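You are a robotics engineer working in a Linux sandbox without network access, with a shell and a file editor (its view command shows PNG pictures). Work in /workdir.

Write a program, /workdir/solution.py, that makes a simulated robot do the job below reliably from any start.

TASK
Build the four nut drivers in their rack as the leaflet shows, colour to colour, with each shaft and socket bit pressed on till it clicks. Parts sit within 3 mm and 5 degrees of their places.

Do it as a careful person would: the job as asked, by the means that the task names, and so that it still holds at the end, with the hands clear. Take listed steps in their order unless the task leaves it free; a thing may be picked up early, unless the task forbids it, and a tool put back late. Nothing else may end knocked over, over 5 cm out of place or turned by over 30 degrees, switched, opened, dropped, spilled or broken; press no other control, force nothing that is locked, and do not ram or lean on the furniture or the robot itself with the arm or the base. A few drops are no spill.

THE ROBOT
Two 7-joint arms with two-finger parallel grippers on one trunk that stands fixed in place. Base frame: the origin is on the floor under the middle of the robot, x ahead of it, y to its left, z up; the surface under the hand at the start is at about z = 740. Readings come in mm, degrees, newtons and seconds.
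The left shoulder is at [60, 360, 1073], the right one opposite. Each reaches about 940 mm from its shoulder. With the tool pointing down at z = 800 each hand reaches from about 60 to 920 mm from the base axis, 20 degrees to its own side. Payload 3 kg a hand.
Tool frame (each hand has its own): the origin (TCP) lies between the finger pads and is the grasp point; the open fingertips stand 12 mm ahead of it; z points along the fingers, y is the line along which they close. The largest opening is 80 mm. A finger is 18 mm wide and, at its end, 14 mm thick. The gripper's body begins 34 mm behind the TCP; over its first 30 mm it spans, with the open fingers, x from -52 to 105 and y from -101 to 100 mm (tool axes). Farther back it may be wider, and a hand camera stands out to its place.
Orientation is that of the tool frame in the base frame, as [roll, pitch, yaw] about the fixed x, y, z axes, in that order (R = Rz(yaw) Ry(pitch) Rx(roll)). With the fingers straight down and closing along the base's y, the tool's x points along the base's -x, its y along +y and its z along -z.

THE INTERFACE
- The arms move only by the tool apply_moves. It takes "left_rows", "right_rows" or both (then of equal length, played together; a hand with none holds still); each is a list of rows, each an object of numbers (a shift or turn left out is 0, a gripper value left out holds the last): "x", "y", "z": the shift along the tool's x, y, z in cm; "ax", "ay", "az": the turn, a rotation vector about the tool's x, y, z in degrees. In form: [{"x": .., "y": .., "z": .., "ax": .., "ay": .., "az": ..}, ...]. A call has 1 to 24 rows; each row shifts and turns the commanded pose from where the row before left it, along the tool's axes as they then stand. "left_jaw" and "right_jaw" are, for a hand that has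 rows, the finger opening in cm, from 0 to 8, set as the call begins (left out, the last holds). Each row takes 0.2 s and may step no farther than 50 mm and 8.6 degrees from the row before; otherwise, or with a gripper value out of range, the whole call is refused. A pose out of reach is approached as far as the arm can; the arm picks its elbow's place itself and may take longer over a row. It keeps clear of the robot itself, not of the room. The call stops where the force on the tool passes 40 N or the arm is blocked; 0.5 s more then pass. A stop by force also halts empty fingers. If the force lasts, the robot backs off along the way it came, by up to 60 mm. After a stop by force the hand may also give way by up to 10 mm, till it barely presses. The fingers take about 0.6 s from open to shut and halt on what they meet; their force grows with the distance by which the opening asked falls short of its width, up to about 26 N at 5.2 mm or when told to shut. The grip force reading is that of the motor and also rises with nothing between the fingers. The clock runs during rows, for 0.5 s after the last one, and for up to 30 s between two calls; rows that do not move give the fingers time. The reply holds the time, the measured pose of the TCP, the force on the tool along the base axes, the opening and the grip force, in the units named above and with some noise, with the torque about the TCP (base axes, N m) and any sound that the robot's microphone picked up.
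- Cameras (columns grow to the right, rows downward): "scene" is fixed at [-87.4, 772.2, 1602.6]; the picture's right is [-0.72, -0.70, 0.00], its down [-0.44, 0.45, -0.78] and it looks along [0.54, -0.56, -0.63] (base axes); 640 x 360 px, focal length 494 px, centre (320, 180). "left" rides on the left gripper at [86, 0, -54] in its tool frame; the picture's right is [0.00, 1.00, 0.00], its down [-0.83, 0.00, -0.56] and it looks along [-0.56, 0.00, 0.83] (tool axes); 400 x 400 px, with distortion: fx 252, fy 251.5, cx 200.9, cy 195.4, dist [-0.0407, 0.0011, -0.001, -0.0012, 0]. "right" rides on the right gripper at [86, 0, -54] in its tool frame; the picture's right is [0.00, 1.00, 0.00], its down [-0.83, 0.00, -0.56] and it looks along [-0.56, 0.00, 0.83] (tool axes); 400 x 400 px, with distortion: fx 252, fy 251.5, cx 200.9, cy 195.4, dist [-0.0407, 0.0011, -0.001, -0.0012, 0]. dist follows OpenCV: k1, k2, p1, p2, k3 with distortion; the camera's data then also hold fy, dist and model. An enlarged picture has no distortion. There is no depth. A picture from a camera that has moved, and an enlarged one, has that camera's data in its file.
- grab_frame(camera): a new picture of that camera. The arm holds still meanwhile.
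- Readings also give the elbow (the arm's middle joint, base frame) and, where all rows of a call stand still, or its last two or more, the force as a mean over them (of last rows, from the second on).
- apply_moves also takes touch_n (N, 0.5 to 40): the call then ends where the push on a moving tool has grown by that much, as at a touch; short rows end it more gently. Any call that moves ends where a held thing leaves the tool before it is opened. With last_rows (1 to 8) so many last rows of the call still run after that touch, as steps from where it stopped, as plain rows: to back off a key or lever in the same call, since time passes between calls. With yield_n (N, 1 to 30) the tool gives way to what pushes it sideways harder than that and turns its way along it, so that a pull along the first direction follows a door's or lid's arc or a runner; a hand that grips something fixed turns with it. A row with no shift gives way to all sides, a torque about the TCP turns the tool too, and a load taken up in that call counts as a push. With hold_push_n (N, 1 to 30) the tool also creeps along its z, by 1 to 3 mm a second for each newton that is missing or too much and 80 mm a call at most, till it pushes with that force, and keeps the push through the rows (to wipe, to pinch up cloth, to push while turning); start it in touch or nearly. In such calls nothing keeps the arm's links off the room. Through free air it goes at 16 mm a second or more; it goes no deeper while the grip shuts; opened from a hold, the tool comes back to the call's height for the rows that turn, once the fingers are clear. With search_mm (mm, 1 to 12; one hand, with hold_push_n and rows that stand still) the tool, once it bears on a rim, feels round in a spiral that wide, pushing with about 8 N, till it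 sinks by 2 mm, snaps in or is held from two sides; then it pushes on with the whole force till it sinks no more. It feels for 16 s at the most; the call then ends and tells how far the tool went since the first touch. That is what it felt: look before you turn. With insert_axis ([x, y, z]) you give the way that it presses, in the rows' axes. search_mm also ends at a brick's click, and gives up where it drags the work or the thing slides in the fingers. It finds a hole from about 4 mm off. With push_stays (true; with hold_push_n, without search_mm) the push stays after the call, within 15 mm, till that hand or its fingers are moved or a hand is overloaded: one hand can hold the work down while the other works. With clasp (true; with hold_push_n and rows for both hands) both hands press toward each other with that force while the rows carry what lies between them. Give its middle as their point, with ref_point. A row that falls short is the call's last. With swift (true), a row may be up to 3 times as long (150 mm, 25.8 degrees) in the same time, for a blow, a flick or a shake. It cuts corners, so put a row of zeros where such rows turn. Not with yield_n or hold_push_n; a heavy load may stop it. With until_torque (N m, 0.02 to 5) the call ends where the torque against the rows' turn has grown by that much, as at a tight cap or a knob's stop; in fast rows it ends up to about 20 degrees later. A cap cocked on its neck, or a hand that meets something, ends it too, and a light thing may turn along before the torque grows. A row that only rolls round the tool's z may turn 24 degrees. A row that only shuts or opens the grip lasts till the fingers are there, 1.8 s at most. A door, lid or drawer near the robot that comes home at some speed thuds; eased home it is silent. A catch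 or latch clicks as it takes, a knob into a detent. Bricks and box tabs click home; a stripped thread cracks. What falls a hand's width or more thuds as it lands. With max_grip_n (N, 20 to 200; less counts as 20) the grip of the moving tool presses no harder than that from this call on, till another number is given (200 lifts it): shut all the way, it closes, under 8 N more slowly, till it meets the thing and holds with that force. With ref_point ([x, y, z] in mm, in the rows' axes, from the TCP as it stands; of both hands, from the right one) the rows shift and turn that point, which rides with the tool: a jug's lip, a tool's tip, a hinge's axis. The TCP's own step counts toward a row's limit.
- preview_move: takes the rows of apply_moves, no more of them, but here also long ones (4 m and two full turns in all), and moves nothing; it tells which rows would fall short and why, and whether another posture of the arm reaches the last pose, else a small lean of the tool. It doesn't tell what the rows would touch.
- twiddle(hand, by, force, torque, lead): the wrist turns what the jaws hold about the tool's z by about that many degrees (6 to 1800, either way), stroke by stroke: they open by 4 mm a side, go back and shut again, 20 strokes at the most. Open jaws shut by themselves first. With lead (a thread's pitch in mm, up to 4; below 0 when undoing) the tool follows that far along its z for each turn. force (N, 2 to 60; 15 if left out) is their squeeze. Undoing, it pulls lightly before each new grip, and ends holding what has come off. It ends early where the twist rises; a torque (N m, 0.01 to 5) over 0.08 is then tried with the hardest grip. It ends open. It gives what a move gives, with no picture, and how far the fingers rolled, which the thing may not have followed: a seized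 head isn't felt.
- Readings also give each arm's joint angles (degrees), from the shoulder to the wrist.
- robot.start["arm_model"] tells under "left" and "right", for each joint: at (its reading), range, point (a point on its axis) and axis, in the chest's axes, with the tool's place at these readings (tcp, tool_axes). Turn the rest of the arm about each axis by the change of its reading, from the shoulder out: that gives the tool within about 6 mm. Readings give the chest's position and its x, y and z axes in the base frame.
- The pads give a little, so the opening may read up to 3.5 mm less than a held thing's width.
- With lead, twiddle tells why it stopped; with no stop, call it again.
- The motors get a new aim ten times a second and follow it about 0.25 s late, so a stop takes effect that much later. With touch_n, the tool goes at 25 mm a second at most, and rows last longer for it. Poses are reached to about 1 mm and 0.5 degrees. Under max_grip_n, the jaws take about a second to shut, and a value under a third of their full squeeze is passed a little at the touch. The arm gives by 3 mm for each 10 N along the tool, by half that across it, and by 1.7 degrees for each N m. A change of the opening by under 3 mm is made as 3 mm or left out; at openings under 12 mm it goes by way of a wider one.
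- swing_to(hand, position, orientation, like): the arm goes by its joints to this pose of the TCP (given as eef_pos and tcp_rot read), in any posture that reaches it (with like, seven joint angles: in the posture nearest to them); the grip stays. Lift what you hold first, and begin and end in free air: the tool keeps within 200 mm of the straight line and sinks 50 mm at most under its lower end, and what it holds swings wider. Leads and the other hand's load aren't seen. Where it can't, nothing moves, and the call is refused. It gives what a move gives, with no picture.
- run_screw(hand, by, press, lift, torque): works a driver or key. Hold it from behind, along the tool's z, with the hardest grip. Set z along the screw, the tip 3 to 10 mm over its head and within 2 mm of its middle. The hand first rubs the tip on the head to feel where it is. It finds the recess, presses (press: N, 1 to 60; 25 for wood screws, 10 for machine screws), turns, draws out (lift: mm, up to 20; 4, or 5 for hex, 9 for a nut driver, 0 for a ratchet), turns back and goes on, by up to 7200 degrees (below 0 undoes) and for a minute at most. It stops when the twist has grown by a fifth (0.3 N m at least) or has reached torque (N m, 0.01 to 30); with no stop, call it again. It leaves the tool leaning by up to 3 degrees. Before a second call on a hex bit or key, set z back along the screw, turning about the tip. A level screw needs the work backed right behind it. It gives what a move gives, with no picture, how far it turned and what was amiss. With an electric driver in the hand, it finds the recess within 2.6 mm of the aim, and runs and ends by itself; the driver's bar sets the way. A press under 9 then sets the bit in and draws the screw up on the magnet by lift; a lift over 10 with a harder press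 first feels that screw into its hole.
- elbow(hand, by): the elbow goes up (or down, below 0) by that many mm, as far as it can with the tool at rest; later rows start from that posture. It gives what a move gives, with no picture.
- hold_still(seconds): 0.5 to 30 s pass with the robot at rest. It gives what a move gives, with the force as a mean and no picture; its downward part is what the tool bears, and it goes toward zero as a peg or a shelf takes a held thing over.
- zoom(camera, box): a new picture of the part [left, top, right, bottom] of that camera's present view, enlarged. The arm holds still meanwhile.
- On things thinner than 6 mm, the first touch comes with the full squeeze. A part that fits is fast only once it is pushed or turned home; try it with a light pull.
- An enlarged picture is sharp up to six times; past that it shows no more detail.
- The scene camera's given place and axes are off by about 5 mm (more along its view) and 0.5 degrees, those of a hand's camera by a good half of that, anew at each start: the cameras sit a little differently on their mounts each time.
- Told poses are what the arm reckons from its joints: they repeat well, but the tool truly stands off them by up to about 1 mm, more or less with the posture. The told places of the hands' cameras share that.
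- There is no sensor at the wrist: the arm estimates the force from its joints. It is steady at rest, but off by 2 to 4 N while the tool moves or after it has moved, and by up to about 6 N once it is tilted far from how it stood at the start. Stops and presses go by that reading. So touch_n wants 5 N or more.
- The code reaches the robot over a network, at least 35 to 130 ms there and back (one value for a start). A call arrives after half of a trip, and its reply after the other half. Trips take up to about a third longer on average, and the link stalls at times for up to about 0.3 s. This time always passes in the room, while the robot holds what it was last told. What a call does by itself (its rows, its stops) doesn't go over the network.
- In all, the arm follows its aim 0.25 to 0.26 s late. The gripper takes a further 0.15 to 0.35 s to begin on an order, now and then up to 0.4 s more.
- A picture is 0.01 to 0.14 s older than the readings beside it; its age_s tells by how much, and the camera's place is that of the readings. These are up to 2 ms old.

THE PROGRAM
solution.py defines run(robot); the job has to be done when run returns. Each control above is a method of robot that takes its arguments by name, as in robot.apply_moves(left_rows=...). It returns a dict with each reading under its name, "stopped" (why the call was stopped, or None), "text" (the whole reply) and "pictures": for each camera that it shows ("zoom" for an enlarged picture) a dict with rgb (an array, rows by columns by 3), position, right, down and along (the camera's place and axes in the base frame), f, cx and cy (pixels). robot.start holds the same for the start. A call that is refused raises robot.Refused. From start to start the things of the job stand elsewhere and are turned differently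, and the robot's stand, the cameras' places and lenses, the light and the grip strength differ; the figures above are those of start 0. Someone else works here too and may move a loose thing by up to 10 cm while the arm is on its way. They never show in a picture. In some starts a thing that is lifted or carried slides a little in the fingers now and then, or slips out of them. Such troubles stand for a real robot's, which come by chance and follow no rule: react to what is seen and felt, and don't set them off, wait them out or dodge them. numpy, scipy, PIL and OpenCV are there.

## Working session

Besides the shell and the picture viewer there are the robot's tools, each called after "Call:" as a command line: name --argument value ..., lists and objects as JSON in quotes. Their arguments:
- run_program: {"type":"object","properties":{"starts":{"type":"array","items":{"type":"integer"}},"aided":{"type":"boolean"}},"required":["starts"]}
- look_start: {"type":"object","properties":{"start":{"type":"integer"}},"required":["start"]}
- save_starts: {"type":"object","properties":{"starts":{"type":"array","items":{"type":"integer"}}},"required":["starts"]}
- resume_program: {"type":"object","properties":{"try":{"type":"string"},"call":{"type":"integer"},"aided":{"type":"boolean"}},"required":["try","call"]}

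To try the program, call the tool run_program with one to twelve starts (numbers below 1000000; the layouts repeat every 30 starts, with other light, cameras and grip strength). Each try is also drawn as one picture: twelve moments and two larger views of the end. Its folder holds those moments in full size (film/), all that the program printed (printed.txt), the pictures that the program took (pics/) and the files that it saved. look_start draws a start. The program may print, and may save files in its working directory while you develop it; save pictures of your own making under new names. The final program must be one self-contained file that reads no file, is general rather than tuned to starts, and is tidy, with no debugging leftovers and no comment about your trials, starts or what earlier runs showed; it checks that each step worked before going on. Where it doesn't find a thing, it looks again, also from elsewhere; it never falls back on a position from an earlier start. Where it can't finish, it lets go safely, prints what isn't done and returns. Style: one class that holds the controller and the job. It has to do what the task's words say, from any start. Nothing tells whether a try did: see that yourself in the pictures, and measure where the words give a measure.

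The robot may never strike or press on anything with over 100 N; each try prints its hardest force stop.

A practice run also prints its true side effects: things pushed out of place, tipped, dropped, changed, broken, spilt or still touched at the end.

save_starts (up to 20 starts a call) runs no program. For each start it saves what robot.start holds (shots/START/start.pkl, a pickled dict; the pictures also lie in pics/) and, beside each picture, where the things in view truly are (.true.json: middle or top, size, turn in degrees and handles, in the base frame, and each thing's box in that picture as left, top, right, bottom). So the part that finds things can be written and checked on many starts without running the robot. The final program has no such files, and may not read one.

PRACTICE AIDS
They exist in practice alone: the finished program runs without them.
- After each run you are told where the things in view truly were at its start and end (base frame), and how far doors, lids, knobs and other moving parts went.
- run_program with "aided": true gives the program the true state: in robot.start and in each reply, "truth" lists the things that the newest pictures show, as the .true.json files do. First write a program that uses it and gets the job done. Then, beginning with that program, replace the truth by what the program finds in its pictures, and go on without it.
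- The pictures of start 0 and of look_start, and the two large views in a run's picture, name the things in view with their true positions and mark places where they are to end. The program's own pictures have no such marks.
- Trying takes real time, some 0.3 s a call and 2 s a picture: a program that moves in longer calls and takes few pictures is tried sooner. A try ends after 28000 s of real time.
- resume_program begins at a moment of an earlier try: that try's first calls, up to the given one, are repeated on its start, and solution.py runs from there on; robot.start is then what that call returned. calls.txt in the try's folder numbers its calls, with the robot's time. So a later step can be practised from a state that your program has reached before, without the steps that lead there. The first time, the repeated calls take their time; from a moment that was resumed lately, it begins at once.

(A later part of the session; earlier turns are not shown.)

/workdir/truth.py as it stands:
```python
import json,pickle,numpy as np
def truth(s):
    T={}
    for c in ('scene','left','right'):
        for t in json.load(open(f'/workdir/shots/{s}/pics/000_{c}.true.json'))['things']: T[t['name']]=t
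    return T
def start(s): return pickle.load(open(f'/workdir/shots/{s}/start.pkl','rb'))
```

View /workdir/runs/032_start68/film.png

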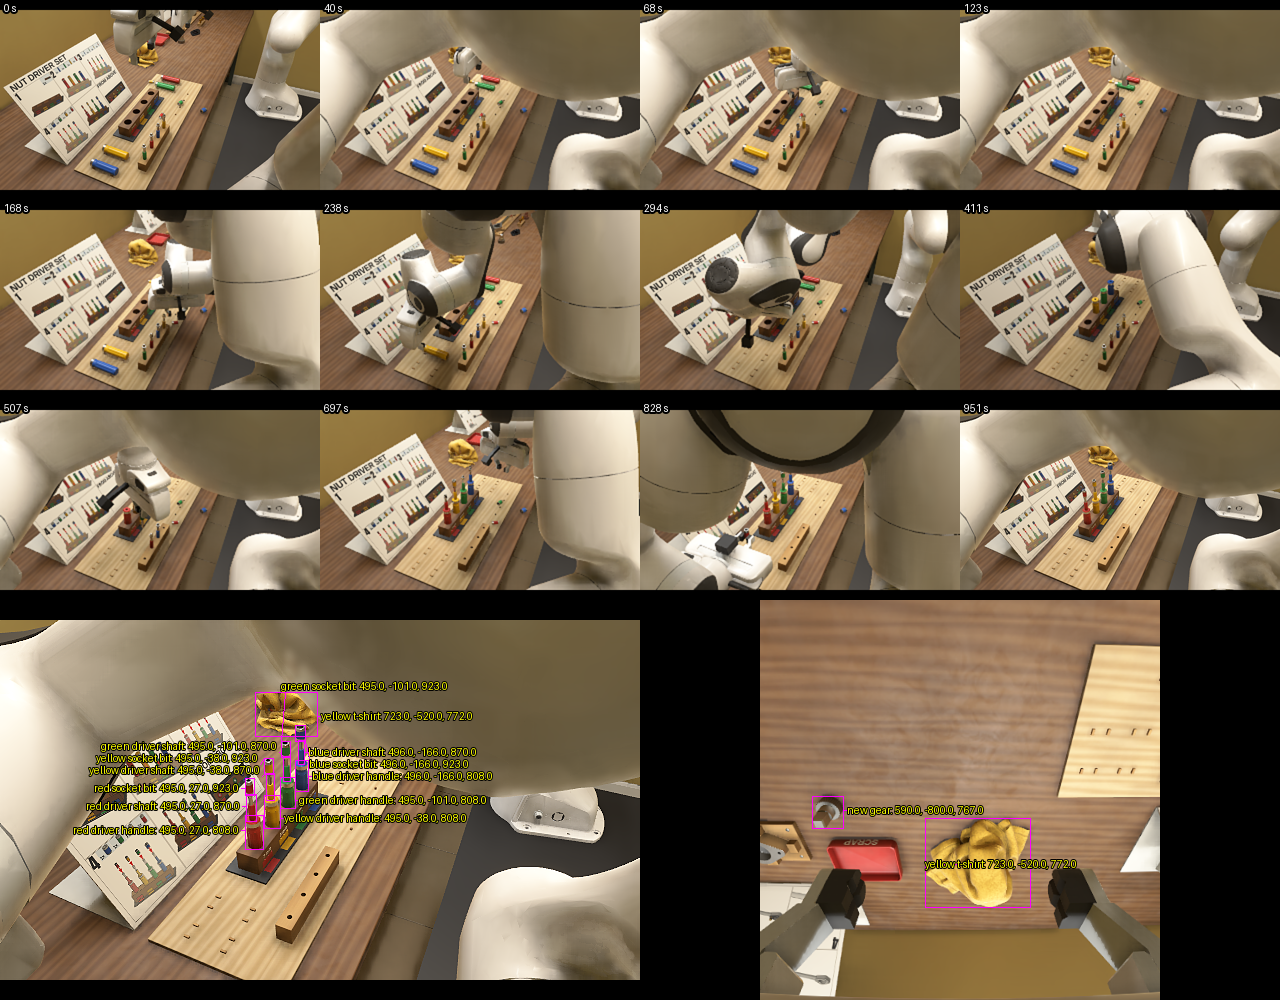

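```bash
cd /workdir && python sm.py 32; grep STOPPED runs/032_start68/log.txt | cut -c1-300; cp -r src old/src_032; cp final/solution.py solution.py; cp final/solution.py old/final_033.py; tail -30 solution.py
```

```text
== 032_start68 All four nut drivers are built in their rack.
 t 950.8 cpu 104.730161063
#59 rb move_aside it slipped out of the fingers; #80 rb put down; #464 gb put down
#59 v0 t116 STOPPED: swing_to stopped (right hand): the held thing left the tool; the commanded pose is now the measured one [0.8, 0.3, -1.8] [0.6, -0.1, 1.3]
    def let_go(self, hand):
        """The last way to empty a hand: straight down till the part or the fingers rest on something, then open."""
        part, (p, R) = self.held[hand].part, self.aim[hand]
        self.drive(hand, (p * (1, 1, 0) + TABLE * EZ, R), step=5, touch_n=8)
        part.pose, part.state = compose(self.pose(hand), self.held[hand].grip), 'unseen'
        self.release(hand)

    def missing(self):
        return [f'the {colour} {kind}' for (kind, colour), part in self.parts.items() if part.state != 'seated']

    def work(self):
        """Does the whole job, ends with empty hands well clear of it, and says what is not done."""
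        if any(self.attempt(self.survey) for _ in range(3)):
            for _ in range(3):
                before = self.missing()
                self.assemble()
                self.attempt(self.review)
                if self.missing() in ([], before):
                    break
        for hand in SIDE:
            if self.held[hand]:
                self.attempt(self.let_go, hand)
        for hand in SIDE:
            self.attempt(self.park, hand)
        missing = ', '.join(self.missing())
        print(f'Not in place: {missing}.' if missing else 'All four nut drivers are built in their rack.')


def run(robot):
    Builder(robot).work()
```

Call:
run_program --starts '[120,121,122,123,124,125,126,127,128,129,130,131]'

```text
start 120: the program ran to its end; ended at 868 s after 601 calls; force stops 0; side effects: none; picture: runs/033_start120/film.png
truly, at the start (base frame, mm): red driver handle middle [630.0, -245.0, 762.0], turned -90.0 degrees; yellow driver handle middle [630.0, 240.0, 762.0], turned -90.0 degrees; green driver handle middle [630.0, -180.0, 762.0], turned -90.0 degrees; blue driver handle middle [630.0, 305.0, 762.0], turned -90.0 degrees; red driver shaft middle [520.0, 190.0, 800.0], turned -90.0 degrees; red socket bit middle [504.0, -227.0, 755.0], turned 94.0 degrees; yellow driver shaft middle [520.0, 90.0, 800.0], turned -90.0 degrees; yellow socket bit middle [592.0, -312.0, 747.0], turned 107.0 degrees; green driver shaft middle [520.0, 240.0, 800.0], turned -90.0 degrees; green socket bit middle [695.0, -311.0, 748.0], turned 158.0 degrees; blue driver shaft middle [520.0, 140.0, 800.0], turned -90.0 degrees; blue socket bit middle [505.0, 42.0, 758.0], turned -104.0 degrees; driver rack middle [645.0, 30.0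, 772.0], turned -90.0 degrees; driver board middle [600.0, 30.0, 762.0], turned -90.0 degrees; nut driver leaflet middle [902.0, 92.0, 873.0], turned -93.0 degrees; yellow t-shirt middle [873.0, -420.0, 772.0], its own corners (two of the hem, then the upper outer ends) [[794.0, -425.0, 741.0], [866.0, -416.0, 741.0], [922.0, -519.0, 741.0], [818.0, -343.0, 741.0]], the middle of its top edge [957.0, -443.0, 745.0], 20% lying open
truly, at the end (base frame, mm): red driver handle middle [646.0, 126.0, 808.0], turned 162.0 degrees; yellow driver handle middle [646.0, 62.0, 808.0], turned 64.0 degrees; green driver handle middle [645.0, -1.0, 808.0], turned 140.0 degrees; blue driver handle middle [646.0, -66.0, 808.0], turned 59.0 degrees; red driver shaft middle [646.0, 126.0, 870.0], turned -41.0 degrees; red socket bit middle [646.0, 126.0, 923.0], turned -33.0 degrees; yellow driver shaft middle [646.0, 62.0, 870.0], turned -62.0 degrees; yellow socket bit middle [646.0, 62.0, 923.0], turned -57.0 degrees; green driver shaft middle [645.0, -1.0, 870.0], turned -75.0 degrees; green socket bit middle [645.0, -1.0, 923.0], turned 9.0 degrees; blue driver shaft middle [646.0, -66.0, 870.0], turned -135.0 degrees; blue socket bit middle [646.0, -66.0, 923.0], turned 134.0 degrees
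All four nut drivers are built in their rack.

start 121: the program ran to its end; ended at 1159 s after 732 calls; force stops 0; side effects: none; picture: runs/033_start121/film.png
truly, at the start (base frame, mm): red driver handle middle [630.0, -245.0, 762.0], turned -90.0 degrees; yellow driver handle middle [630.0, 240.0, 762.0], turned -90.0 degrees; green driver handle middle [630.0, -180.0, 762.0], turned -90.0 degrees; blue driver handle middle [630.0, 305.0, 762.0], turned -90.0 degrees; red driver shaft middle [520.0, 190.0, 800.0], turned -90.0 degrees; red socket bit middle [556.0, 118.0, 755.0], turned -76.0 degrees; yellow driver shaft middle [520.0, 90.0, 800.0], turned -90.0 degrees; yellow socket bit middle [567.0, -50.0, 756.0], turned 138.0 degrees; green driver shaft middle [520.0, 240.0, 800.0], turned -90.0 degrees; green socket bit middle [466.0, 243.0, 748.0], turned 105.0 degrees; blue driver shaft middle [520.0, 140.0, 800.0], turned -90.0 degrees; blue socket bit middle [705.0, -175.0, 758.0], turned -51.0 degrees; driver rack middle [645.0, 30.0, 772.0], turned -90.0 degrees; driver board middle [600.0, 30.0, 762.0], turned -90.0 degrees; yellow t-shirt middle [873.0, -421.0, 772.0], its own corners (two of the hem, then the upper outer ends) [[794.0, -425.0, 741.0], [866.0, -417.0, 741.0], [922.0, -519.0, 741.0], [818.0, -344.0, 741.0]], the middle of its top edge [957.0, -443.0, 745.0], 20% lying open
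truly, at the end (base frame, mm): red driver handle middle [645.0, 127.0, 808.0], turned 150.0 degrees; yellow driver handle middle [646.0, 62.0, 808.0], turned -98.0 degrees; green driver handle middle [646.0, -1.0, 808.0], turned -40.0 degrees; blue driver handle middle [646.0, -66.0, 808.0], turned 62.0 degrees; red driver shaft middle [645.0, 127.0, 870.0], turned -74.0 degrees; red socket bit middle [645.0, 127.0, 923.0], turned -157.0 degrees; yellow driver shaft middle [646.0, 62.0, 870.0], turned -20.0 degrees; yellow socket bit middle [646.0, 62.0, 923.0], turned -27.0 degrees; green driver shaft middle [646.0, -1.0, 870.0], turned -74.0 degrees; green socket bit middle [466.0, 243.0, 748.0], turned 105.0 degrees; blue driver shaft middle [646.0, -66.0, 870.0], turned -120.0 degrees; blue socket bit middle [646.0, -66.0, 923.0], turned -30.0 degrees
Setback with the green bit: no hand gets at it.
Setback with the green bit: no hand gets at it.
Setback with the green bit: no hand gets at it.
Setback with the green bit: no hand gets at it.
Setback with the green bit: no hand gets at it.
Setback with the green bit: no hand gets at it.
Setback with the green bit: no hand gets at it.
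Setback with the green bit: no hand gets at it.
Setback with the green bit: no hand gets at it.
Setback with the green bit: no hand gets at it.
Setback with the green bit: no hand gets at it.
Setback with the green bit: no hand gets at it.
Setback with the green bit: no hand gets at it.
Setback with the green bit: no hand gets at it.
Setback with the green bit: no hand gets at it.
Setback with the green bit: no hand gets at it.
Not in place: the green bit.

start 122: the program ran to its end; ended at 1051 s after 698 calls; force stops 0; side effects: none; picture: runs/033_start122/film.png
truly, at the start (base frame, mm): red driver handle middle [480.0, -245.0, 762.0], turned -90.0 degrees; yellow driver handle middle [480.0, 240.0, 762.0], turned -90.0 degrees; green driver handle middle [480.0, -180.0, 762.0], turned -90.0 degrees; blue driver handle middle [480.0, 305.0, 762.0], turned -90.0 degrees; red driver shaft middle [370.0, 190.0, 800.0], turned -90.0 degrees; red socket bit middle [445.0, 201.0, 755.0], turned -30.0 degrees; yellow driver shaft middle [370.0, 90.0, 800.0], turned -90.0 degrees; yellow socket bit middle [560.0, 32.0, 756.0], turned 116.0 degrees; green driver shaft middle [370.0, 240.0, 800.0], turned -90.0 degrees; green socket bit middle [300.0, 163.0, 748.0], turned -59.0 degrees; blue driver shaft middle [370.0, 140.0, 800.0], turned -90.0 degrees; blue socket bit middle [411.0, 189.0, 758.0], turned 30.0 degrees; driver rack middle [495.0, 30.0, 772.0], turned -90.0 degrees; driver board middle [450.0, 30.0, 762.0], turned -90.0 degrees; nut driver leaflet middle [753.0, 95.0, 873.0], turned -77.0 degrees
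truly, at the end (base frame, mm): red driver handle middle [496.0, 126.0, 808.0], turned -30.0 degrees; yellow driver handle middle [495.0, 62.0, 808.0], turned 72.0 degrees; green driver handle middle [496.0, -3.0, 808.0], turned -7.0 degrees; blue driver handle middle [495.0, -66.0, 808.0], turned 63.0 degrees; red driver shaft middle [496.0, 126.0, 870.0], turned 76.0 degrees; red socket bit middle [496.0, 126.0, 923.0], turned -10.0 degrees; yellow driver shaft middle [495.0, 62.0, 870.0], turned 92.0 degrees; yellow socket bit middle [495.0, 62.0, 923.0], turned 100.0 degrees; green driver shaft middle [496.0, -3.0, 870.0], turned 147.0 degrees; green socket bit middle [496.0, -3.0, 923.0], turned -120.0 degrees; blue driver shaft middle [495.0, -66.0, 870.0], turned -174.0 degrees; blue socket bit middle [495.0, -66.0, 923.0], turned -76.0 degrees; new gear middle [590.0, -700.0, 767.0], turned -90.0 degrees
All four nut drivers are built in their rack.

start 123: the program ran to its end; ended at 1153 s after 742 calls; force stops 0; side effects: none; picture: runs/033_start123/film.png
truly, at the start (base frame, mm): red driver handle middle [530.0, -345.0, 762.0], turned -90.0 degrees; yellow driver handle middle [530.0, 140.0, 762.0], turned -90.0 degrees; green driver handle middle [530.0, -280.0, 762.0], turned -90.0 degrees; blue driver handle middle [530.0, 205.0, 762.0], turned -90.0 degrees; red driver shaft middle [420.0, 90.0, 800.0], turned -90.0 degrees; red socket bit middle [343.0, -7.0, 746.0], turned -158.0 degrees; yellow driver shaft middle [420.0, -10.0, 800.0], turned -90.0 degrees; yellow socket bit middle [398.0, -309.0, 756.0], turned 23.0 degrees; green driver shaft middle [420.0, 140.0, 800.0], turned -90.0 degrees; green socket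 bit middle [470.0, -131.0, 757.0], turned -23.0 degrees; blue driver shaft middle [420.0, 40.0, 800.0], turned -90.0 degrees; blue socket bit middle [363.0, -135.0, 749.0], turned 106.0 degrees; nut driver leaflet middle [746.0, -61.0, 873.0], turned -87.0 degrees; driver rack middle [545.0, -70.0, 772.0], turned -90.0 degrees; driver board middle [500.0, -70.0, 762.0], turned -90.0 degrees
truly, at the end (base frame, mm): red driver handle middle [545.0, 25.0, 808.0], turned -152.0 degrees; yellow driver handle middle [545.0, -38.0, 808.0], turned -155.0 degrees; green driver handle middle [546.0, -103.0, 808.0], turned 141.0 degrees; blue driver handle middle [546.0, -166.0, 808.0], turned -119.0 degrees; red driver shaft middle [545.0, 25.0, 870.0], turned 50.0 degrees; red socket bit middle [545.0, 25.0, 923.0], turned -32.0 degrees; yellow driver shaft middle [545.0, -38.0, 870.0], turned -105.0 degrees; yellow socket bit middle [545.0, -38.0, 923.0], turned 80.0 degrees; green driver shaft middle [546.0, -103.0, 870.0], turned 139.0 degrees; green socket bit middle [546.0, -103.0, 923.0], turned -132.0 degrees; blue driver shaft middle [546.0, -166.0, 870.0], turned -131.0 degrees; blue socket bit middle [546.0, -166.0, 923.0], turned 57.0 degrees
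Setback with the yellow handle: it slipped out of the fingers.
Setback with the green handle: it slipped out of the fingers.
Setback with the yellow bit: it slipped out of the fingers.
Setback with the green bit: the fingers missed it.
Setback with the green bit: the fingers missed it.
All four nut drivers are built in their rack.

start 124: the program ran to its end; ended at 1070 s after 689 calls; force stops 0; side effects: none; picture: runs/033_start124/film.png
truly, at the start (base frame, mm): red driver handle middle [480.0, -245.0, 762.0], turned -90.0 degrees; yellow driver handle middle [480.0, 240.0, 762.0], turned -90.0 degrees; green driver handle middle [480.0, -180.0, 762.0], turned -90.0 degrees; blue driver handle middle [480.0, 305.0, 762.0], turned -90.0 degrees; red driver shaft middle [370.0, 190.0, 800.0], turned -90.0 degrees; red socket bit middle [540.0, 198.0, 755.0], turned 5.0 degrees; yellow driver shaft middle [370.0, 90.0, 800.0], turned -90.0 degrees; yellow socket bit middle [347.0, -249.0, 756.0], turned 13.0 degrees; green driver shaft middle [370.0, 240.0, 800.0], turned -90.0 degrees; green socket bit middle [373.0, -212.0, 757.0], turned 68.0 degrees; blue driver shaft middle [370.0, 140.0, 800.0], turned -90.0 degrees; blue socket bit middle [373.0, 54.0, 758.0], turned 168.0 degrees; yellow t-shirt middle [723.0, -421.0, 772.0], its own corners (two of the hem, then the upper outer ends) [[644.0, -425.0, 741.0], [716.0, -417.0, 741.0], [772.0, -519.0, 741.0], [668.0, -344.0, 741.0]], the middle of its top edge [807.0, -443.0, 745.0], 20% lying open; nut driver leaflet middle [758.0, 90.0, 873.0], turned -75.0 degrees; driver rack middle [495.0, 30.0, 772.0], turned -90.0 degrees; driver board middle [450.0, 30.0, 762.0],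 turned -90.0 degrees
truly, at the end (base frame, mm): red driver handle middle [495.0, 126.0, 808.0], turned -30.0 degrees; yellow driver handle middle [496.0, 62.0, 808.0], turned 61.0 degrees; green driver handle middle [495.0, -3.0, 808.0], turned 144.0 degrees; blue driver handle middle [495.0, -66.0, 808.0], turned 64.0 degrees; red driver shaft middle [495.0, 126.0, 870.0], turned 75.0 degrees; red socket bit middle [495.0, 125.0, 924.0], turned 81.0 degrees; yellow driver shaft middle [496.0, 62.0, 870.0], turned -106.0 degrees; yellow socket bit middle [496.0, 62.0, 923.0], turned 166.0 degrees; green driver shaft middle [495.0, -3.0, 870.0], turned -159.0 degrees; green socket bit middle [495.0, -3.0, 923.0], turned 29.0 degrees; blue driver shaft middle [495.0, -66.0, 870.0], turned -39.0 degrees; blue socket bit middle [495.0, -66.0, 924.0], turned 59.0 degrees; new gear middle [590.0, -700.0, 767.0], turned -90.0 degrees
Setback with the green bit: it slipped out of the fingers.
Setback: the left hand was stopped: stopped in row 1 (left hand): the held thing left the tool; the commanded pose is now the measured one.
Setback with the blue bit: it slipped out of the fingers.
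Setback with the blue bit: it is not where it was.
All four nut drivers are built in their rack.

start 125: the program ran to its end; ended at 913 s after 618 calls; force stops 0; side effects: none; picture: runs/033_start125/film.png
truly, at the start (base frame, mm): red driver handle middle [580.0, -395.0, 762.0], turned -90.0 degrees; yellow driver handle middle [580.0, 90.0, 762.0], turned -90.0 degrees; green driver handle middle [580.0, -330.0, 762.0], turned -90.0 degrees; blue driver handle middle [580.0, 155.0, 762.0], turned -90.0 degrees; red driver shaft middle [470.0, 40.0, 800.0], turned -90.0 degrees; red socket bit middle [394.0, -172.0, 746.0], turned -147.0 degrees; yellow driver shaft middle [470.0, -60.0, 800.0], turned -90.0 degrees; yellow socket bit middle [495.0, -447.0, 751.0], turned -90.0 degrees; green driver shaft middle [470.0, 90.0, 800.0], turned -90.0 degrees; green socket bit middle [436.0, -194.0, 757.0], turned 92.0 degrees; blue driver shaft middle [470.0, -10.0, 800.0], turned -90.0 degrees; blue socket bit middle [447.0, -350.0, 758.0], turned 23.0 degrees; driver board middle [550.0, -120.0, 762.0], turned -90.0 degrees; driver rack middle [595.0, -120.0, 772.0], turned -90.0 degrees; nut driver leaflet middle [850.0, -7.0, 873.0], turned -71.0 degrees
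truly, at the end (base frame, mm): red driver handle middle [595.0, -24.0, 808.0], turned -27.0 degrees; yellow driver handle middle [595.0, -89.0, 808.0], turned 78.0 degrees; blue driver handle middle [595.0, -216.0, 808.0], turned -120.0 degrees; red driver shaft middle [595.0, -24.0, 870.0], turned -60.0 degrees; red socket bit middle [595.0, -24.0, 923.0], turned -145.0 degrees; yellow driver shaft middle [595.0, -89.0, 870.0], turned -118.0 degrees; yellow socket bit middle [595.0, -89.0, 923.0], turned 155.0 degrees; green driver shaft middle [596.0, -152.0, 870.0], turned -60.0 degrees; green socket bit middle [596.0, -152.0, 923.0], turned 125.0 degrees; blue driver shaft middle [595.0, -216.0, 870.0], turned -45.0 degrees; blue socket bit middle [595.0, -216.0, 923.0], turned 49.0 degrees
All four nut drivers are built in their rack.

start 126: the program ran to its end; ended at 1013 s after 674 calls; force stops 0; side effects: none; picture: runs/033_start126/film.png
truly, at the start (base frame, mm): red driver handle middle [530.0, -295.0, 762.0], turned -90.0 degrees; yellow driver handle middle [530.0, 190.0, 762.0], turned -90.0 degrees; green driver handle middle [530.0, -230.0, 762.0], turned -90.0 degrees; blue driver handle middle [530.0, 255.0, 762.0], turned -90.0 degrees; red driver shaft middle [420.0, 140.0, 800.0], turned -90.0 degrees; red socket bit middle [618.0, 96.0, 755.0], turned -74.0 degrees; yellow driver shaft middle [420.0, 40.0, 800.0], turned -90.0 degrees; yellow socket bit middle [555.0, -347.0, 751.0], turned -88.0 degrees; green driver shaft middle [420.0, 190.0, 800.0], turned -90.0 degrees; green socket bit middle [365.0, 117.0, 748.0], turned 159.0 degrees; blue driver shaft middle [420.0, 90.0, 800.0], turned -90.0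 degrees; blue socket bit middle [453.0, -99.0, 758.0], turned -104.0 degrees; driver rack middle [545.0, -20.0, 772.0], turned -90.0 degrees; driver board middle [500.0, -20.0, 762.0], turned -90.0 degrees; nut driver leaflet middle [811.0, -21.0, 873.0], turned -92.0 degrees
truly, at the end (base frame, mm): red driver handle middle [545.0, 76.0, 808.0], turned -28.0 degrees; yellow driver handle middle [545.0, 13.0, 808.0], turned 65.0 degrees; green driver handle middle [545.0, -52.0, 808.0], turned -28.0 degrees; blue driver handle middle [545.0, -116.0, 808.0], turned 92.0 degrees; red driver shaft middle [545.0, 76.0, 870.0], turned 76.0 degrees; red socket bit middle [545.0, 76.0, 923.0], turned -98.0 degrees; yellow driver shaft middle [545.0, 13.0, 870.0], turned -61.0 degrees; yellow socket bit middle [545.0, 13.0, 923.0], turned -52.0 degrees; green driver shaft middle [545.0, -52.0, 870.0], turned 74.0 degrees; green socket bit middle [545.0, -52.0, 923.0], turned -11.0 degrees; blue driver shaft middle [545.0, -116.0, 870.0], turned -83.0 degrees; blue socket bit middle [545.0, -116.0, 923.0], turned -75.0 degrees; new gear middle [640.0, -750.0, 767.0], turned -90.0 degrees
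Setback with the red bit: it slipped out of the fingers.
Setback with the green bit: it slipped out of the fingers.
All four nut drivers are built in their rack.

start 127: the program ran to its end; ended at 894 s after 604 calls; force stops 0; side effects: none; picture: runs/033_start127/film.png
truly, at the start (base frame, mm): red driver handle middle [530.0, -245.0, 762.0], turned -90.0 degrees; yellow driver handle middle [530.0, 240.0, 762.0], turned -90.0 degrees; green driver handle middle [530.0, -180.0, 762.0], turned -90.0 degrees; blue driver handle middle [530.0, 305.0, 762.0], turned -90.0 degrees; red driver shaft middle [420.0, 190.0, 800.0], turned -90.0 degrees; red socket bit middle [390.0, -136.0, 755.0], turned -4.0 degrees; yellow driver shaft middle [420.0, 90.0, 800.0], turned -90.0 degrees; yellow socket bit middle [335.0, 114.0, 747.0], turned 144.0 degrees; green driver shaft middle [420.0, 240.0, 800.0], turned -90.0 degrees; green socket bit middle [685.0, -246.0, 748.0], turned -8.0 degrees; blue driver shaft middle [420.0, 140.0, 800.0], turned -90.0 degrees; blue socket bit middle [539.0, -304.0, 749.0], turned -53.0 degrees; nut driver leaflet middle [795.0, 164.0, 873.0], turned -72.0 degrees; driver rack middle [545.0, 30.0, 772.0], turned -90.0 degrees; driver board middle [500.0, 30.0, 762.0], turned -90.0 degrees; yellow t-shirt middle [773.0, -420.0, 772.0], its own corners (two of the hem, then the upper outer ends) [[694.0, -425.0, 741.0], [766.0, -416.0, 741.0], [822.0, -519.0, 741.0], [718.0, -344.0, 741.0]], the middle of its top edge [857.0, -443.0, 745.0], 20% lying open
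truly, at the end (base frame, mm): red driver handle middle [545.0, 126.0, 808.0], turned -29.0 degrees; yellow driver handle middle [545.0, 62.0, 808.0], turned -119.0 degrees; green driver handle middle [544.0, -2.0, 808.0], turned -40.0 degrees; blue driver handle middle [546.0, -66.0, 808.0], turned -118.0 degrees; red driver shaft middle [545.0, 126.0, 870.0], turned 76.0 degrees; red socket bit middle [545.0, 126.0, 923.0], turned 172.0 degrees; yellow driver shaft middle [545.0, 62.0, 870.0], turned -74.0 degrees; yellow socket bit middle [545.0, 62.0, 923.0], turned -165.0 degrees; green driver shaft middle [544.0, -2.0, 870.0], turned -105.0 degrees; green socket bit middle [544.0, -2.0, 923.0], turned 165.0 degrees; blue driver shaft middle [546.0, -66.0, 870.0], turned -32.0 degrees; blue socket bit middle [546.0, -66.0, 923.0], turned -120.0 degrees; new gear middle [640.0, -700.0, 767.0], turned -90.0 degrees
All four nut drivers are built in their rack.

start 128: the program ran to its end; ended at 982 s after 654 calls; force stops 0; side effects: none; picture: runs/033_start128/film.png
truly, at the start (base frame, mm): red driver handle middle [480.0, -345.0, 762.0], turned -90.0 degrees; yellow driver handle middle [480.0, 140.0, 762.0], turned -90.0 degrees; green driver handle middle [480.0, -280.0, 762.0], turned -90.0 degrees; blue driver handle middle [480.0, 205.0, 762.0], turned -90.0 degrees; red driver shaft middle [370.0, 90.0, 800.0], turned -90.0 degrees; red socket bit middle [417.0, -96.0, 755.0], turned -71.0 degrees; yellow driver shaft middle [370.0, -10.0, 800.0], turned -90.0 degrees; yellow socket bit middle [557.0, -297.0, 756.0], turned -155.0 degrees; green driver shaft middle [370.0, 140.0, 800.0], turned -90.0 degrees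; green socket bit middle [376.0, -201.0, 757.0], turned -24.0 degrees; blue driver shaft middle [370.0, 40.0, 800.0], turned -90.0 degrees; nut driver leaflet middle [696.0, 26.0, 873.0], turned -91.0 degrees; driver rack middle [495.0, -70.0, 772.0], turned -90.0 degrees; driver board middle [450.0, -70.0, 762.0], turned -90.0 degrees; yellow t-shirt middle [723.0, -520.0, 772.0], its own corners (two of the hem, then the upper outer ends) [[644.0, -525.0, 741.0], [716.0, -516.0, 741.0], [772.0, -619.0, 741.0], [669.0, -444.0, 741.0]], the middle of its top edge [807.0, -543.0, 745.0], 20% lying open
truly, at the end (base frame, mm): red driver handle middle [496.0, 26.0, 808.0], turned 173.0 degrees; yellow driver handle middle [496.0, -37.0, 808.0], turned 68.0 degrees; green driver handle middle [496.0, -102.0, 808.0], turned 154.0 degrees; blue driver handle middle [495.0, -165.0, 808.0], turned 60.0 degrees; red driver shaft middle [496.0, 26.0, 870.0], turned -110.0 degrees; red socket bit middle [496.0, 26.0, 923.0], turned -13.0 degrees; yellow driver shaft middle [496.0, -37.0, 870.0], turned -143.0 degrees; yellow socket bit middle [496.0, -37.0, 923.0], turned 133.0 degrees; green driver shaft middle [496.0, -102.0, 870.0], turned -125.0 degrees; green socket bit middle [496.0, -102.0, 923.0], turned 63.0 degrees; blue driver shaft middle [495.0, -165.0, 870.0], turned -134.0 degrees; blue socket bit middle [495.0, -165.0, 923.0], turned 144.0 degrees; new gear middle [590.0, -800.0, 767.0], turned -90.0 degrees; yellow t-shirt middle [723.0, -520.0, 772.0], its own corners (two of the hem, then the upper outer ends) [[644.0, -525.0, 741.0], [716.0, -516.0, 741.0], [772.0, -619.0, 741.0], [669.0, -444.0, 741.0]], the middle of its top edge [807.0, -543.0,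 745.0], 20% lying open
All four nut drivers are built in their rack.

start 129: the program ran to its end; ended at 963 s after 649 calls; force stops 0; side effects: none; picture: runs/033_start129/film.png
truly, at the start (base frame, mm): red driver handle middle [630.0, -395.0, 762.0], turned -90.0 degrees; yellow driver handle middle [630.0, 90.0, 762.0], turned -90.0 degrees; green driver handle middle [630.0, -330.0, 762.0], turned -90.0 degrees; blue driver handle middle [630.0, 155.0, 762.0], turned -90.0 degrees; red driver shaft middle [520.0, 40.0, 800.0], turned -90.0 degrees; red socket bit middle [581.0, -232.0, 755.0], turned -136.0 degrees; yellow driver shaft middle [520.0, -60.0, 800.0], turned -90.0 degrees; yellow socket bit middle [711.0, -386.0, 756.0], turned 127.0 degrees; green driver shaft middle [520.0, 90.0, 800.0], turned -90.0 degrees; green socket bit middle [452.0, -2.0, 748.0], turned 137.0 degrees; blue driver shaft middle [520.0, -10.0, 800.0], turned -90.0 degrees; blue socket bit middle [775.0, -408.0, 749.0], turned -163.0 degrees; driver rack middle [645.0, -120.0, 772.0], turned -90.0 degrees; driver board middle [600.0, -120.0, 762.0], turned -90.0 degrees; nut driver leaflet middle [905.0, -108.0, 873.0], turned -100.0 degrees
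truly, at the end (base frame, mm): red driver handle middle [645.0, -24.0, 808.0], turned 178.0 degrees; yellow driver handle middle [645.0, -88.0, 808.0], turned 71.0 degrees; green driver handle middle [645.0, -152.0, 808.0], turned 138.0 degrees; blue driver handle middle [646.0, -216.0, 808.0], turned -118.0 degrees; red driver shaft middle [645.0, -24.0, 870.0], turned 0.0 degrees; red socket bit middle [645.0, -24.0, 923.0], turned -170.0 degrees; yellow driver shaft middle [645.0, -88.0, 870.0], turned -122.0 degrees; yellow socket bit middle [645.0, -88.0, 923.0], turned -25.0 degrees; green driver shaft middle [645.0, -152.0, 870.0], turned -75.0 degrees; green socket bit middle [645.0, -152.0, 923.0], turned 110.0 degrees; blue driver shaft middle [646.0, -216.0, 870.0], turned -41.0 degrees; blue socket bit middle [646.0, -216.0, 923.0], turned 149.0 degrees
All four nut drivers are built in their rack.

start 130: the program ran to its end; ended at 898 s after 621 calls; force stops 0; side effects: none; picture: runs/033_start130/film.png
truly, at the start (base frame, mm): red driver handle middle [580.0, -295.0, 762.0], turned -90.0 degrees; yellow driver handle middle [580.0, 190.0, 762.0], turned -90.0 degrees; green driver handle middle [580.0, -230.0, 762.0], turned -90.0 degrees; blue driver handle middle [580.0, 255.0, 762.0], turned -90.0 degrees; red driver shaft middle [470.0, 140.0, 800.0], turned -90.0 degrees; red socket bit middle [419.0, -34.0, 751.0], turned 179.0 degrees; yellow driver shaft middle [470.0, 40.0, 800.0], turned -90.0 degrees; yellow socket bit middle [659.0, -160.0, 756.0], turned 14.0 degrees; green driver shaft middle [470.0, 190.0, 800.0], turned -90.0 degrees; green socket bit middle [489.0, -219.0, 757.0], turned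 88.0 degrees; blue driver shaft middle [470.0, 90.0, 800.0], turned -90.0 degrees; blue socket bit middle [468.0, -252.0, 758.0], turned 32.0 degrees; nut driver leaflet middle [842.0, 76.0, 873.0], turned -79.0 degrees; driver rack middle [595.0, -20.0, 772.0], turned -90.0 degrees; driver board middle [550.0, -20.0, 762.0], turned -90.0 degrees
truly, at the end (base frame, mm): red driver handle middle [596.0, 76.0, 808.0], turned 154.0 degrees; yellow driver handle middle [596.0, 11.0, 808.0], turned -102.0 degrees; green driver handle middle [595.0, -52.0, 808.0], turned 151.0 degrees; blue driver handle middle [596.0, -116.0, 808.0], turned -99.0 degrees; red driver shaft middle [596.0, 76.0, 870.0], turned -59.0 degrees; red socket bit middle [596.0, 76.0, 923.0], turned -56.0 degrees; yellow driver shaft middle [596.0, 11.0, 870.0], turned -33.0 degrees; yellow socket bit middle [596.0, 11.0, 923.0], turned -24.0 degrees; green driver shaft middle [595.0, -52.0, 870.0], turned -34.0 degrees; green socket bit middle [595.0, -52.0, 923.0], turned -25.0 degrees; blue driver shaft middle [596.0, -116.0, 870.0], turned -84.0 degrees; blue socket bit middle [596.0, -116.0, 923.0], turned 179.0 degrees
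All four nut drivers are built in their rack.

start 131: the program ran to its end; ended at 1195 s after 707 calls; force stops 0; side effects: none; picture: runs/033_start131/film.png
truly, at the start (base frame, mm): red driver handle middle [480.0, -345.0, 762.0], turned -90.0 degrees; yellow driver handle middle [480.0, 140.0, 762.0], turned -90.0 degrees; green driver handle middle [480.0, -280.0, 762.0], turned -90.0 degrees; blue driver handle middle [480.0, 205.0, 762.0], turned -90.0 degrees; red driver shaft middle [370.0, 90.0, 800.0], turned -90.0 degrees; red socket bit middle [567.0, -120.0, 755.0], turned 33.0 degrees; yellow driver shaft middle [370.0, -10.0, 800.0], turned -90.0 degrees; yellow socket bit middle [340.0, 38.0, 756.0], turned -155.0 degrees; green driver shaft middle [370.0, 140.0, 800.0], turned -90.0 degrees; green socket bit middle [362.0, -74.0, 757.0], turned -25.0 degrees; blue driver shaft middle [370.0, 40.0, 800.0], turned -90.0 degrees; blue socket bit middle [404.0, 88.0, 758.0], turned 6.0 degrees; nut driver leaflet middle [726.0, 35.0, 873.0], turned -96.0 degrees; driver rack middle [495.0, -70.0, 772.0], turned -90.0 degrees; yellow t-shirt middle [723.0, -521.0, 772.0], its own corners (two of the hem, then the upper outer ends) [[644.0, -525.0, 741.0], [716.0, -517.0, 741.0], [772.0, -619.0, 741.0], [668.0, -444.0, 741.0]], the middle of its top edge [807.0, -543.0, 745.0], 20% lying open; driver board middle [450.0, -70.0, 762.0], turned -90.0 degrees
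truly, at the end (base frame, mm): red driver handle middle [495.0, 25.0, 808.0], turned 152.0 degrees; yellow driver handle middle [495.0, -39.0, 808.0], turned 91.0 degrees; green driver handle middle [495.0, -103.0, 808.0], turned 143.0 degrees; blue driver handle middle [495.0, -166.0, 808.0], turned 60.0 degrees; red driver shaft middle [495.0, 25.0, 870.0], turned 81.0 degrees; red socket bit middle [495.0, 25.0, 923.0], turned -11.0 degrees; yellow driver shaft middle [495.0, -39.0, 870.0], turned -109.0 degrees; yellow socket bit middle [495.0, -39.0, 923.0], turned -101.0 degrees; green driver shaft middle [495.0, -103.0, 870.0], turned 95.0 degrees; green socket bit middle [495.0, -103.0, 923.0], turned 103.0 degrees; blue driver shaft middle [495.0, -166.0, 870.0], turned -135.0 degrees; blue socket bit middle [495.0, -166.0, 923.0], turned 45.0 degrees; new gear middle [590.0, -800.0, 767.0], turned -90.0 degrees; yellow t-shirt middle [723.0, -521.0, 772.0], its own corners (two of the hem, then the upper outer ends) [[644.0, -525.0, 741.0], [716.0, -517.0, 741.0], [772.0, -619.0, 741.0], [668.0, -444.0, 741.0]], the middle of its top edge [807.0, -543.0, 745.0], 20% lying open
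Setback with the green bit: it slipped out of the fingers.
Setback with the blue bit: it slipped out of the fingers.
All four nut drivers are built in their rack.
```

View /workdir/runs/033_start121/film.png

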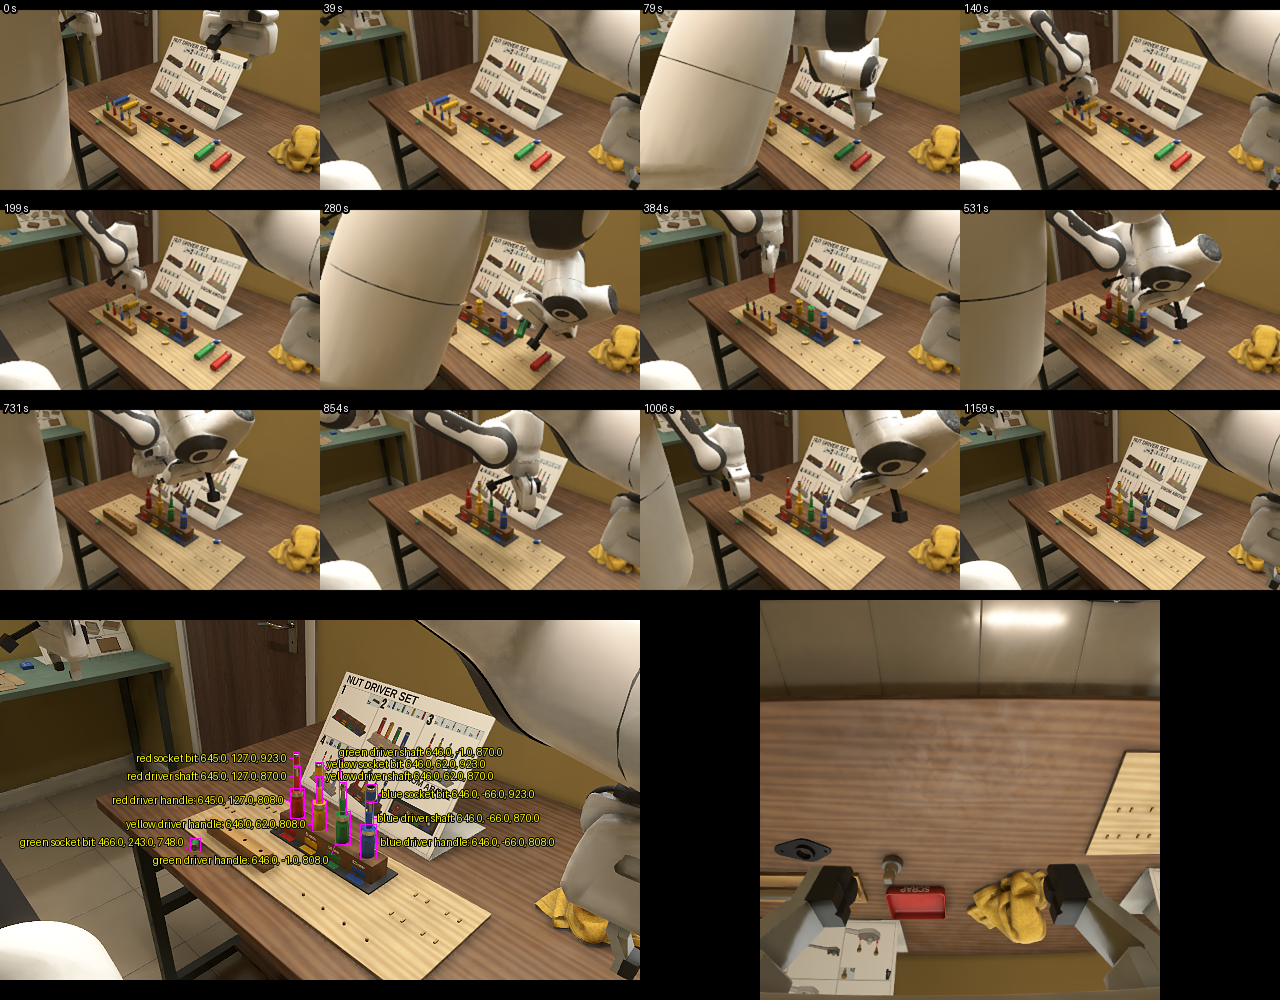

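```bash
cd /workdir; cat mock.py; cat drop.py; grep -n "green bit" runs/031_start61/log.txt | grep -E "plan|shove|found" | cut -c1-330; ls runs/033_start121/pics | tail -30 | tr '\n' ' '
```

```text
from vt import *
import truth as TR
W=V(21,29).world
class Mock(Builder):
    def __init__(s,n,verbose=False,rng=None):
        s.__dict__.update(copy.deepcopy({k:W[k] for k in ('lens','chain')})); s.verbose=verbose; s.events=[]; s.n=n
        T=TR.truth(n); s.sounds=''; s.misgrips=[]; s.balks={h:[] for h in SIDE}; s.in_doubt=False; s.held={h:None for h in SIDE}; s.t=0; s.q={}; s.w={h:80 for h in SIDE}; s.aim={}; s.low=99
        r=np.array(T['driver rack']['centre'],float); s.rack=(np.array([r[0],r[1],749.]),np.eye(3)); s.board=shifted(s.rack,-45*EX)
        L=T.get('nut driver leaflet',{'yaw':-90,'centre':r+(268,0,0)}); Rl=turn(EZ,L['yaw']+90); foot=(np.array([L['centre'][0],L['centre'][1],740.])-Rl@[98,0,0]*1,Rl)
        s.clutter=np.concatenate([solids((foot[0],foot[1]@turn(EY,26)),[((-1,-218,-5),(10,218,305))]),solids(foot,[((60,-218,0),(200,218,120))])])
        s.parts={(k,c):model(k,c,state='loose',searches=0,refusals=0,missed_at=np.zeros(3),home=False) for k in KINDS for c in COLOURS}
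        for c in COLOURS:
            h=s.parts['handle',c]; h.pose=posed(h,to_world(s.board,(25,CRADLE_Y[c],13)),EX)
            s.parts['shaft',c].pose=(to_world(s.board,(-80,STAND_Y[c],3)),np.eye(3))
            b=s.parts['bit',c]; t=T[c+' socket bit']; a=turn(EZ,t['yaw'])@turn(EY,t['tilt'])@EZ
            if rng is not None and t['tilt']==90: a=turn(EZ,rng.uniform(0,360))@a
            p=np.array(t['centre'],float)
            if t['tilt']==90: p[2]=(749 if p[2]>752 else 740)+BIT_RADIUS[c]
            b.pose=posed(b,p-1.5*a,a)
        for h in SIDE:
            s.aim[h]=PARK[h]; s.q[h]=postures(s.chain[h],some(s.aim[h],None))[0]
    def pose(s,h): return s.aim[h]
    def joints(s,h): return s.q[h]
    def width(s,h): return s.w[h]
    def log(s,tag,*a):
        if s.verbose: print('t%.0f'%s.t,tag,*[fmt(x) for x in a])
        if tag=='SETBACK': s.events.append('%s:%s:%s'%(s.cur,a[0],a[1]))
        if tag=='put down': s.events.append('relay %s %.0f'%(s.cur,s.pm))
        if tag=='plan' and a[2] and a[3]<-9: s.events.append('hard %s %.0f'%(a[0].colour[0]+a[0].kind[0],a[3]))
        if tag=='plan': s.pm=a[3]; s.cur=a[0].colour[0]+a[0].kind[0]
        if tag=='observer' and not np.isfinite(a[1]): s.events.append('no observer '+s.cur)
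    cur=''
    def say(s,*a): pass
    def survey(s): pass
    def search(s,part,views=()): raise Setback('unseen')
    def jaws(s,h,o):
        if o: s.w[h]=o; s.t+=1.1
    def grip(s,h,part,height,width):
        s.w[h]=width-.5; s.t+=1.2; super().grip(h,part,height,width)
    def swing(s,h,pose,q):
        q=q[-1]
        s.t+=np.degrees(abs(q-s.q[h])).max()/40+.6; s.aim[h]=pose; s.q[h]=q[None]
    def drive(s,h,*poses,step=45.,pause=0,**o):
        for p in poses:
            s.t+=.2*(int(np.linalg.norm(p[0]-s.aim[h][0])/step)+1)
            q,m=solve(s.chain[h],some(p,None),s.q[h],8)
            if m[0]<0: return 'short'
            s.aim[h]=p; s.q[h]=q
        s.t+=.6
    def confirm(s,part,h): pass
    def look_at_offer(s,g): pass
    def check_grip(s,g): pass
    def compare(s,part,hands): return s.seat(part)
    def press(s,h,over,highest): s.move(h,over(0),step=2); return True
    def sits(s,part,hands): return True
    def find_rack(s): pass
    def review(s): pass
    def glance(s,h): pass
    robot=SimpleNamespace(Refused=KeyError)
if __name__=='__main__':
    for n in map(int,sys.argv[1:]) if len(sys.argv)>1 else range(28):
        m=Mock(n,len(sys.argv)==2); t=time.time(); m.work()
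        print(n,'t %.0f cpu %.0f'%(m.t,time.time()-t),[c[0]+k[0] for (k,c),p in m.parts.items() if p.state!='seated'],list(dict.fromkeys(m.events)),flush=True)
def why(n):
    class M(Mock):
        def route(s,hand,goal):
            way=super().route(hand,goal)
            if way: return way
            else:
                room=s.room(hand); chain=s.chain[hand]; qg,m=postures(chain,some(goal,None))
                print(n,s.cur,hand,traceback.extract_stack()[-3].name,traceback.extract_stack()[-4].name,'from',fmt(s.aim[hand]),np.degrees(s.q[hand]).round(),'to',fmt(goal),np.degrees(qg).round(),m,'other',s.aim[OTHER[hand]][0])
                A=s.exits(hand,s.aim[hand],s.joints(hand),room); B=s.exits(hand,goal,qg,room)
                print(' exits',[int(a[0]) for a in A],[int(a[0]) for a in B],'gaps',s.gaps(hand,s.q[hand],room),s.gaps(hand,qg,room))
                r=[]
                for (_,a,qa),(_,b,qb) in itertools.product(A,B):
                    q=np.linspace(qa,qb,40); p=forward(chain,q)[0]; along=unit(b[0]-a[0]); aside=p-a[0]-np.outer(np.clip((p-a[0])@along,0,np.linalg.norm(b[0]-a[0])),along)
                    r.append((int(s.gaps(hand,q,room).min()),int(np.linalg.norm(aside,axis=1).max()),int(p[:,2].min()-min(a[0][2],b[0][2]))))
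                print(' ',sorted(r)[::-1][:8]); raise KeyboardInterrupt
    try: M(n).work()
    except KeyboardInterrupt: pass
import sys; sys.path.insert(0,'/workdir')
from mock import *
def trial(n,kind,where,rng):
    m=Mock(n); lvl=KINDS.index(kind); ci=rng.integers(4); c=COLOURS[ci]
    for (k,cc),p in m.parts.items():
        if KINDS.index(k)<lvl or k==kind and COLOURS.index(cc)<ci: m.mark_seated(p)
    p=m.parts[kind,c]; r=thickness(p)/2; L=SIZES[kind].length; p.pose=None
    for _ in range(300):
        a=turn(EZ,rng.uniform(0,360))@EX; x,y=rng.uniform(-130,130),rng.uniform(-320,320)
        if where!='any':
            a=turn(EZ,rng.normal(0,8)+rng.choice([90,-90]))@EX; e=r+abs(a[0])*L/2+.5
            if where=='stand back': x,y=-66+e,rng.uniform(40,230)
            if where=='stand front': x,y=-94-e,rng.uniform(40,230)
            if where=='foot': x,y=3-e,rng.uniform(-140,140)
            if where=='wall': x,y=23-e,rng.uniform(-128,128)
            if where=='wall standing': x,y=23-r-rng.uniform(.4,8),rng.uniform(-128,128)
            if where=='back wall': x,y=67+e,rng.uniform(-128,128)
            if where=='board front': x,y=-120-e,rng.uniform(-300,300)
            if where=='board back': x,y=120+e,rng.uniform(-300,300)
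            if where.startswith('top'): x,y=45+rng.uniform(-20,20),rng.uniform(-125,125); a=turn(EZ,rng.uniform(0,360))@EX
        at=to_world(m.board,(x,y,60 if where.startswith('top') else 12)); at[2]=m.floor(at)+r
        if where.endswith('standing'): at[2]+=L/2-r; a=EZ*rng.choice([1,-1])
        pose=posed(p,at+a*(SIZES[kind].middle-L/2),a)
        if clearance(solids((pose[0],frame(a,EZ)),bounds(p.shape))[None],np.concatenate([m.things(),m.ground()]))[0]>-.3: break
    else: return None
    p.pose=pose
    return 1 if (m.plan(p,True) or m.plan(p,False)) else 100*bool(abs(a[2])<.5 and m.plan_shove(p))
if __name__=='__main__':
    rng=np.random.default_rng(0)
    for kind in sys.argv[1:]:
        for where in ('wall standing','top','top standing','any','stand back','stand front','foot','wall','back wall','board front','board back'):
            t=time.time(); R=[trial(int(rng.integers(30)),kind,where,rng) for _ in range(30 if where=='any' else 10)]; R=[r for r in R if r is not None]
            print(kind,where,'%d/%d'%(sum(R)%100,len(R)),"shove",sum(R)//100,'%.0fs'%(time.time()-t),flush=True)
24:#41 v19 t64 found: <green bit  [465.1  241.98 747.65] ax [0.62 0.79 0.  ] m [np.float64(0.92), np.float64(0.94)]>  TRUE [466.0, 243.0, 748.0] tilt 90 err [ 0.02  0.15 -0.35]
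34:#58 v26 t100 found: <green bit  [464.96 242.05 747.65] ax [ 0.62  0.78 -0.  ] m [np.float64(0.97), np.float64(0.95)]>  TRUE [466.0, 243.0, 748.0] tilt 90 err [-0.11  0.23 -0.35]
38:#65 v29 t123 found: <green bit  [464.84 242.16 747.65] ax [0.62 0.78 0.  ] m [np.float64(0.97), np.float64(0.95)]>  TRUE [466.0, 243.0, 748.0] tilt 90 err [-0.23  0.34 -0.35]
98:#273 v60 t452 found: <green bit  [464.84 242.09 747.65] ax [ 0.62  0.78 -0.  ] m [np.float64(0.97), np.float64(0.95)]>  TRUE [466.0, 243.0, 748.0] tilt 90 err [-0.23  0.27 -0.35]
102:#280 v63 t475 found: <green bit  [464.84 242.2  747.65] ax [ 0.62  0.78 -0.  ] m [np.float64(0.97), np.float64(0.95)]>  TRUE [466.0, 243.0, 748.0] tilt 90 err [-0.23  0.38 -0.35]
179:#474 v94 t770 plan: <green bit loose [464.84 242.2  747.65] ax [ 0.62  0.78 -0.  ] m []> left False -36.41 ([458.94 234.75 754.15] [180.    4.   21.7]) 33.06 1.50 [-0.84  0.75  6.57]  TRUE [466.0, 243.0, 748.0] tilt 90 err [-0.23  0.38 -0.35]
188:#496 v97 t812 plan: <green bit loose [ 558.74 -136.91  756.73] ax [ 1.    0.01 -0.01] m [np.float64(0.95)]> right True -0.16 ([ 549.07 -136.99  762.78] [ 180.    -0.3 -179.5]) 27.30 1.30 [1.3 0.  6. ]  TRUE [560.0, -137.0, 757.0] tilt 90 err [ 0.24  0.1  -0.27]
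768_zoom.json 768_zoom.png 770_zoom.json 770_zoom.png 774_left.json 774_left.png 775_zoom.json 775_zoom.png 777_zoom.json 777_zoom.png 778_zoom.json 778_zoom.png 779_zoom.json 779_zoom.png 780_zoom.json 780_zoom.png 781_zoom.json 781_zoom.png 782_zoom.json 782_zoom.png 783_zoom.json 783_zoom.png 784_zoom.json 784_zoom.png 785_zoom.json 785_zoom.png 786_zoom.json 786_zoom.png 787_zoom.json 787_zoom.png 
```

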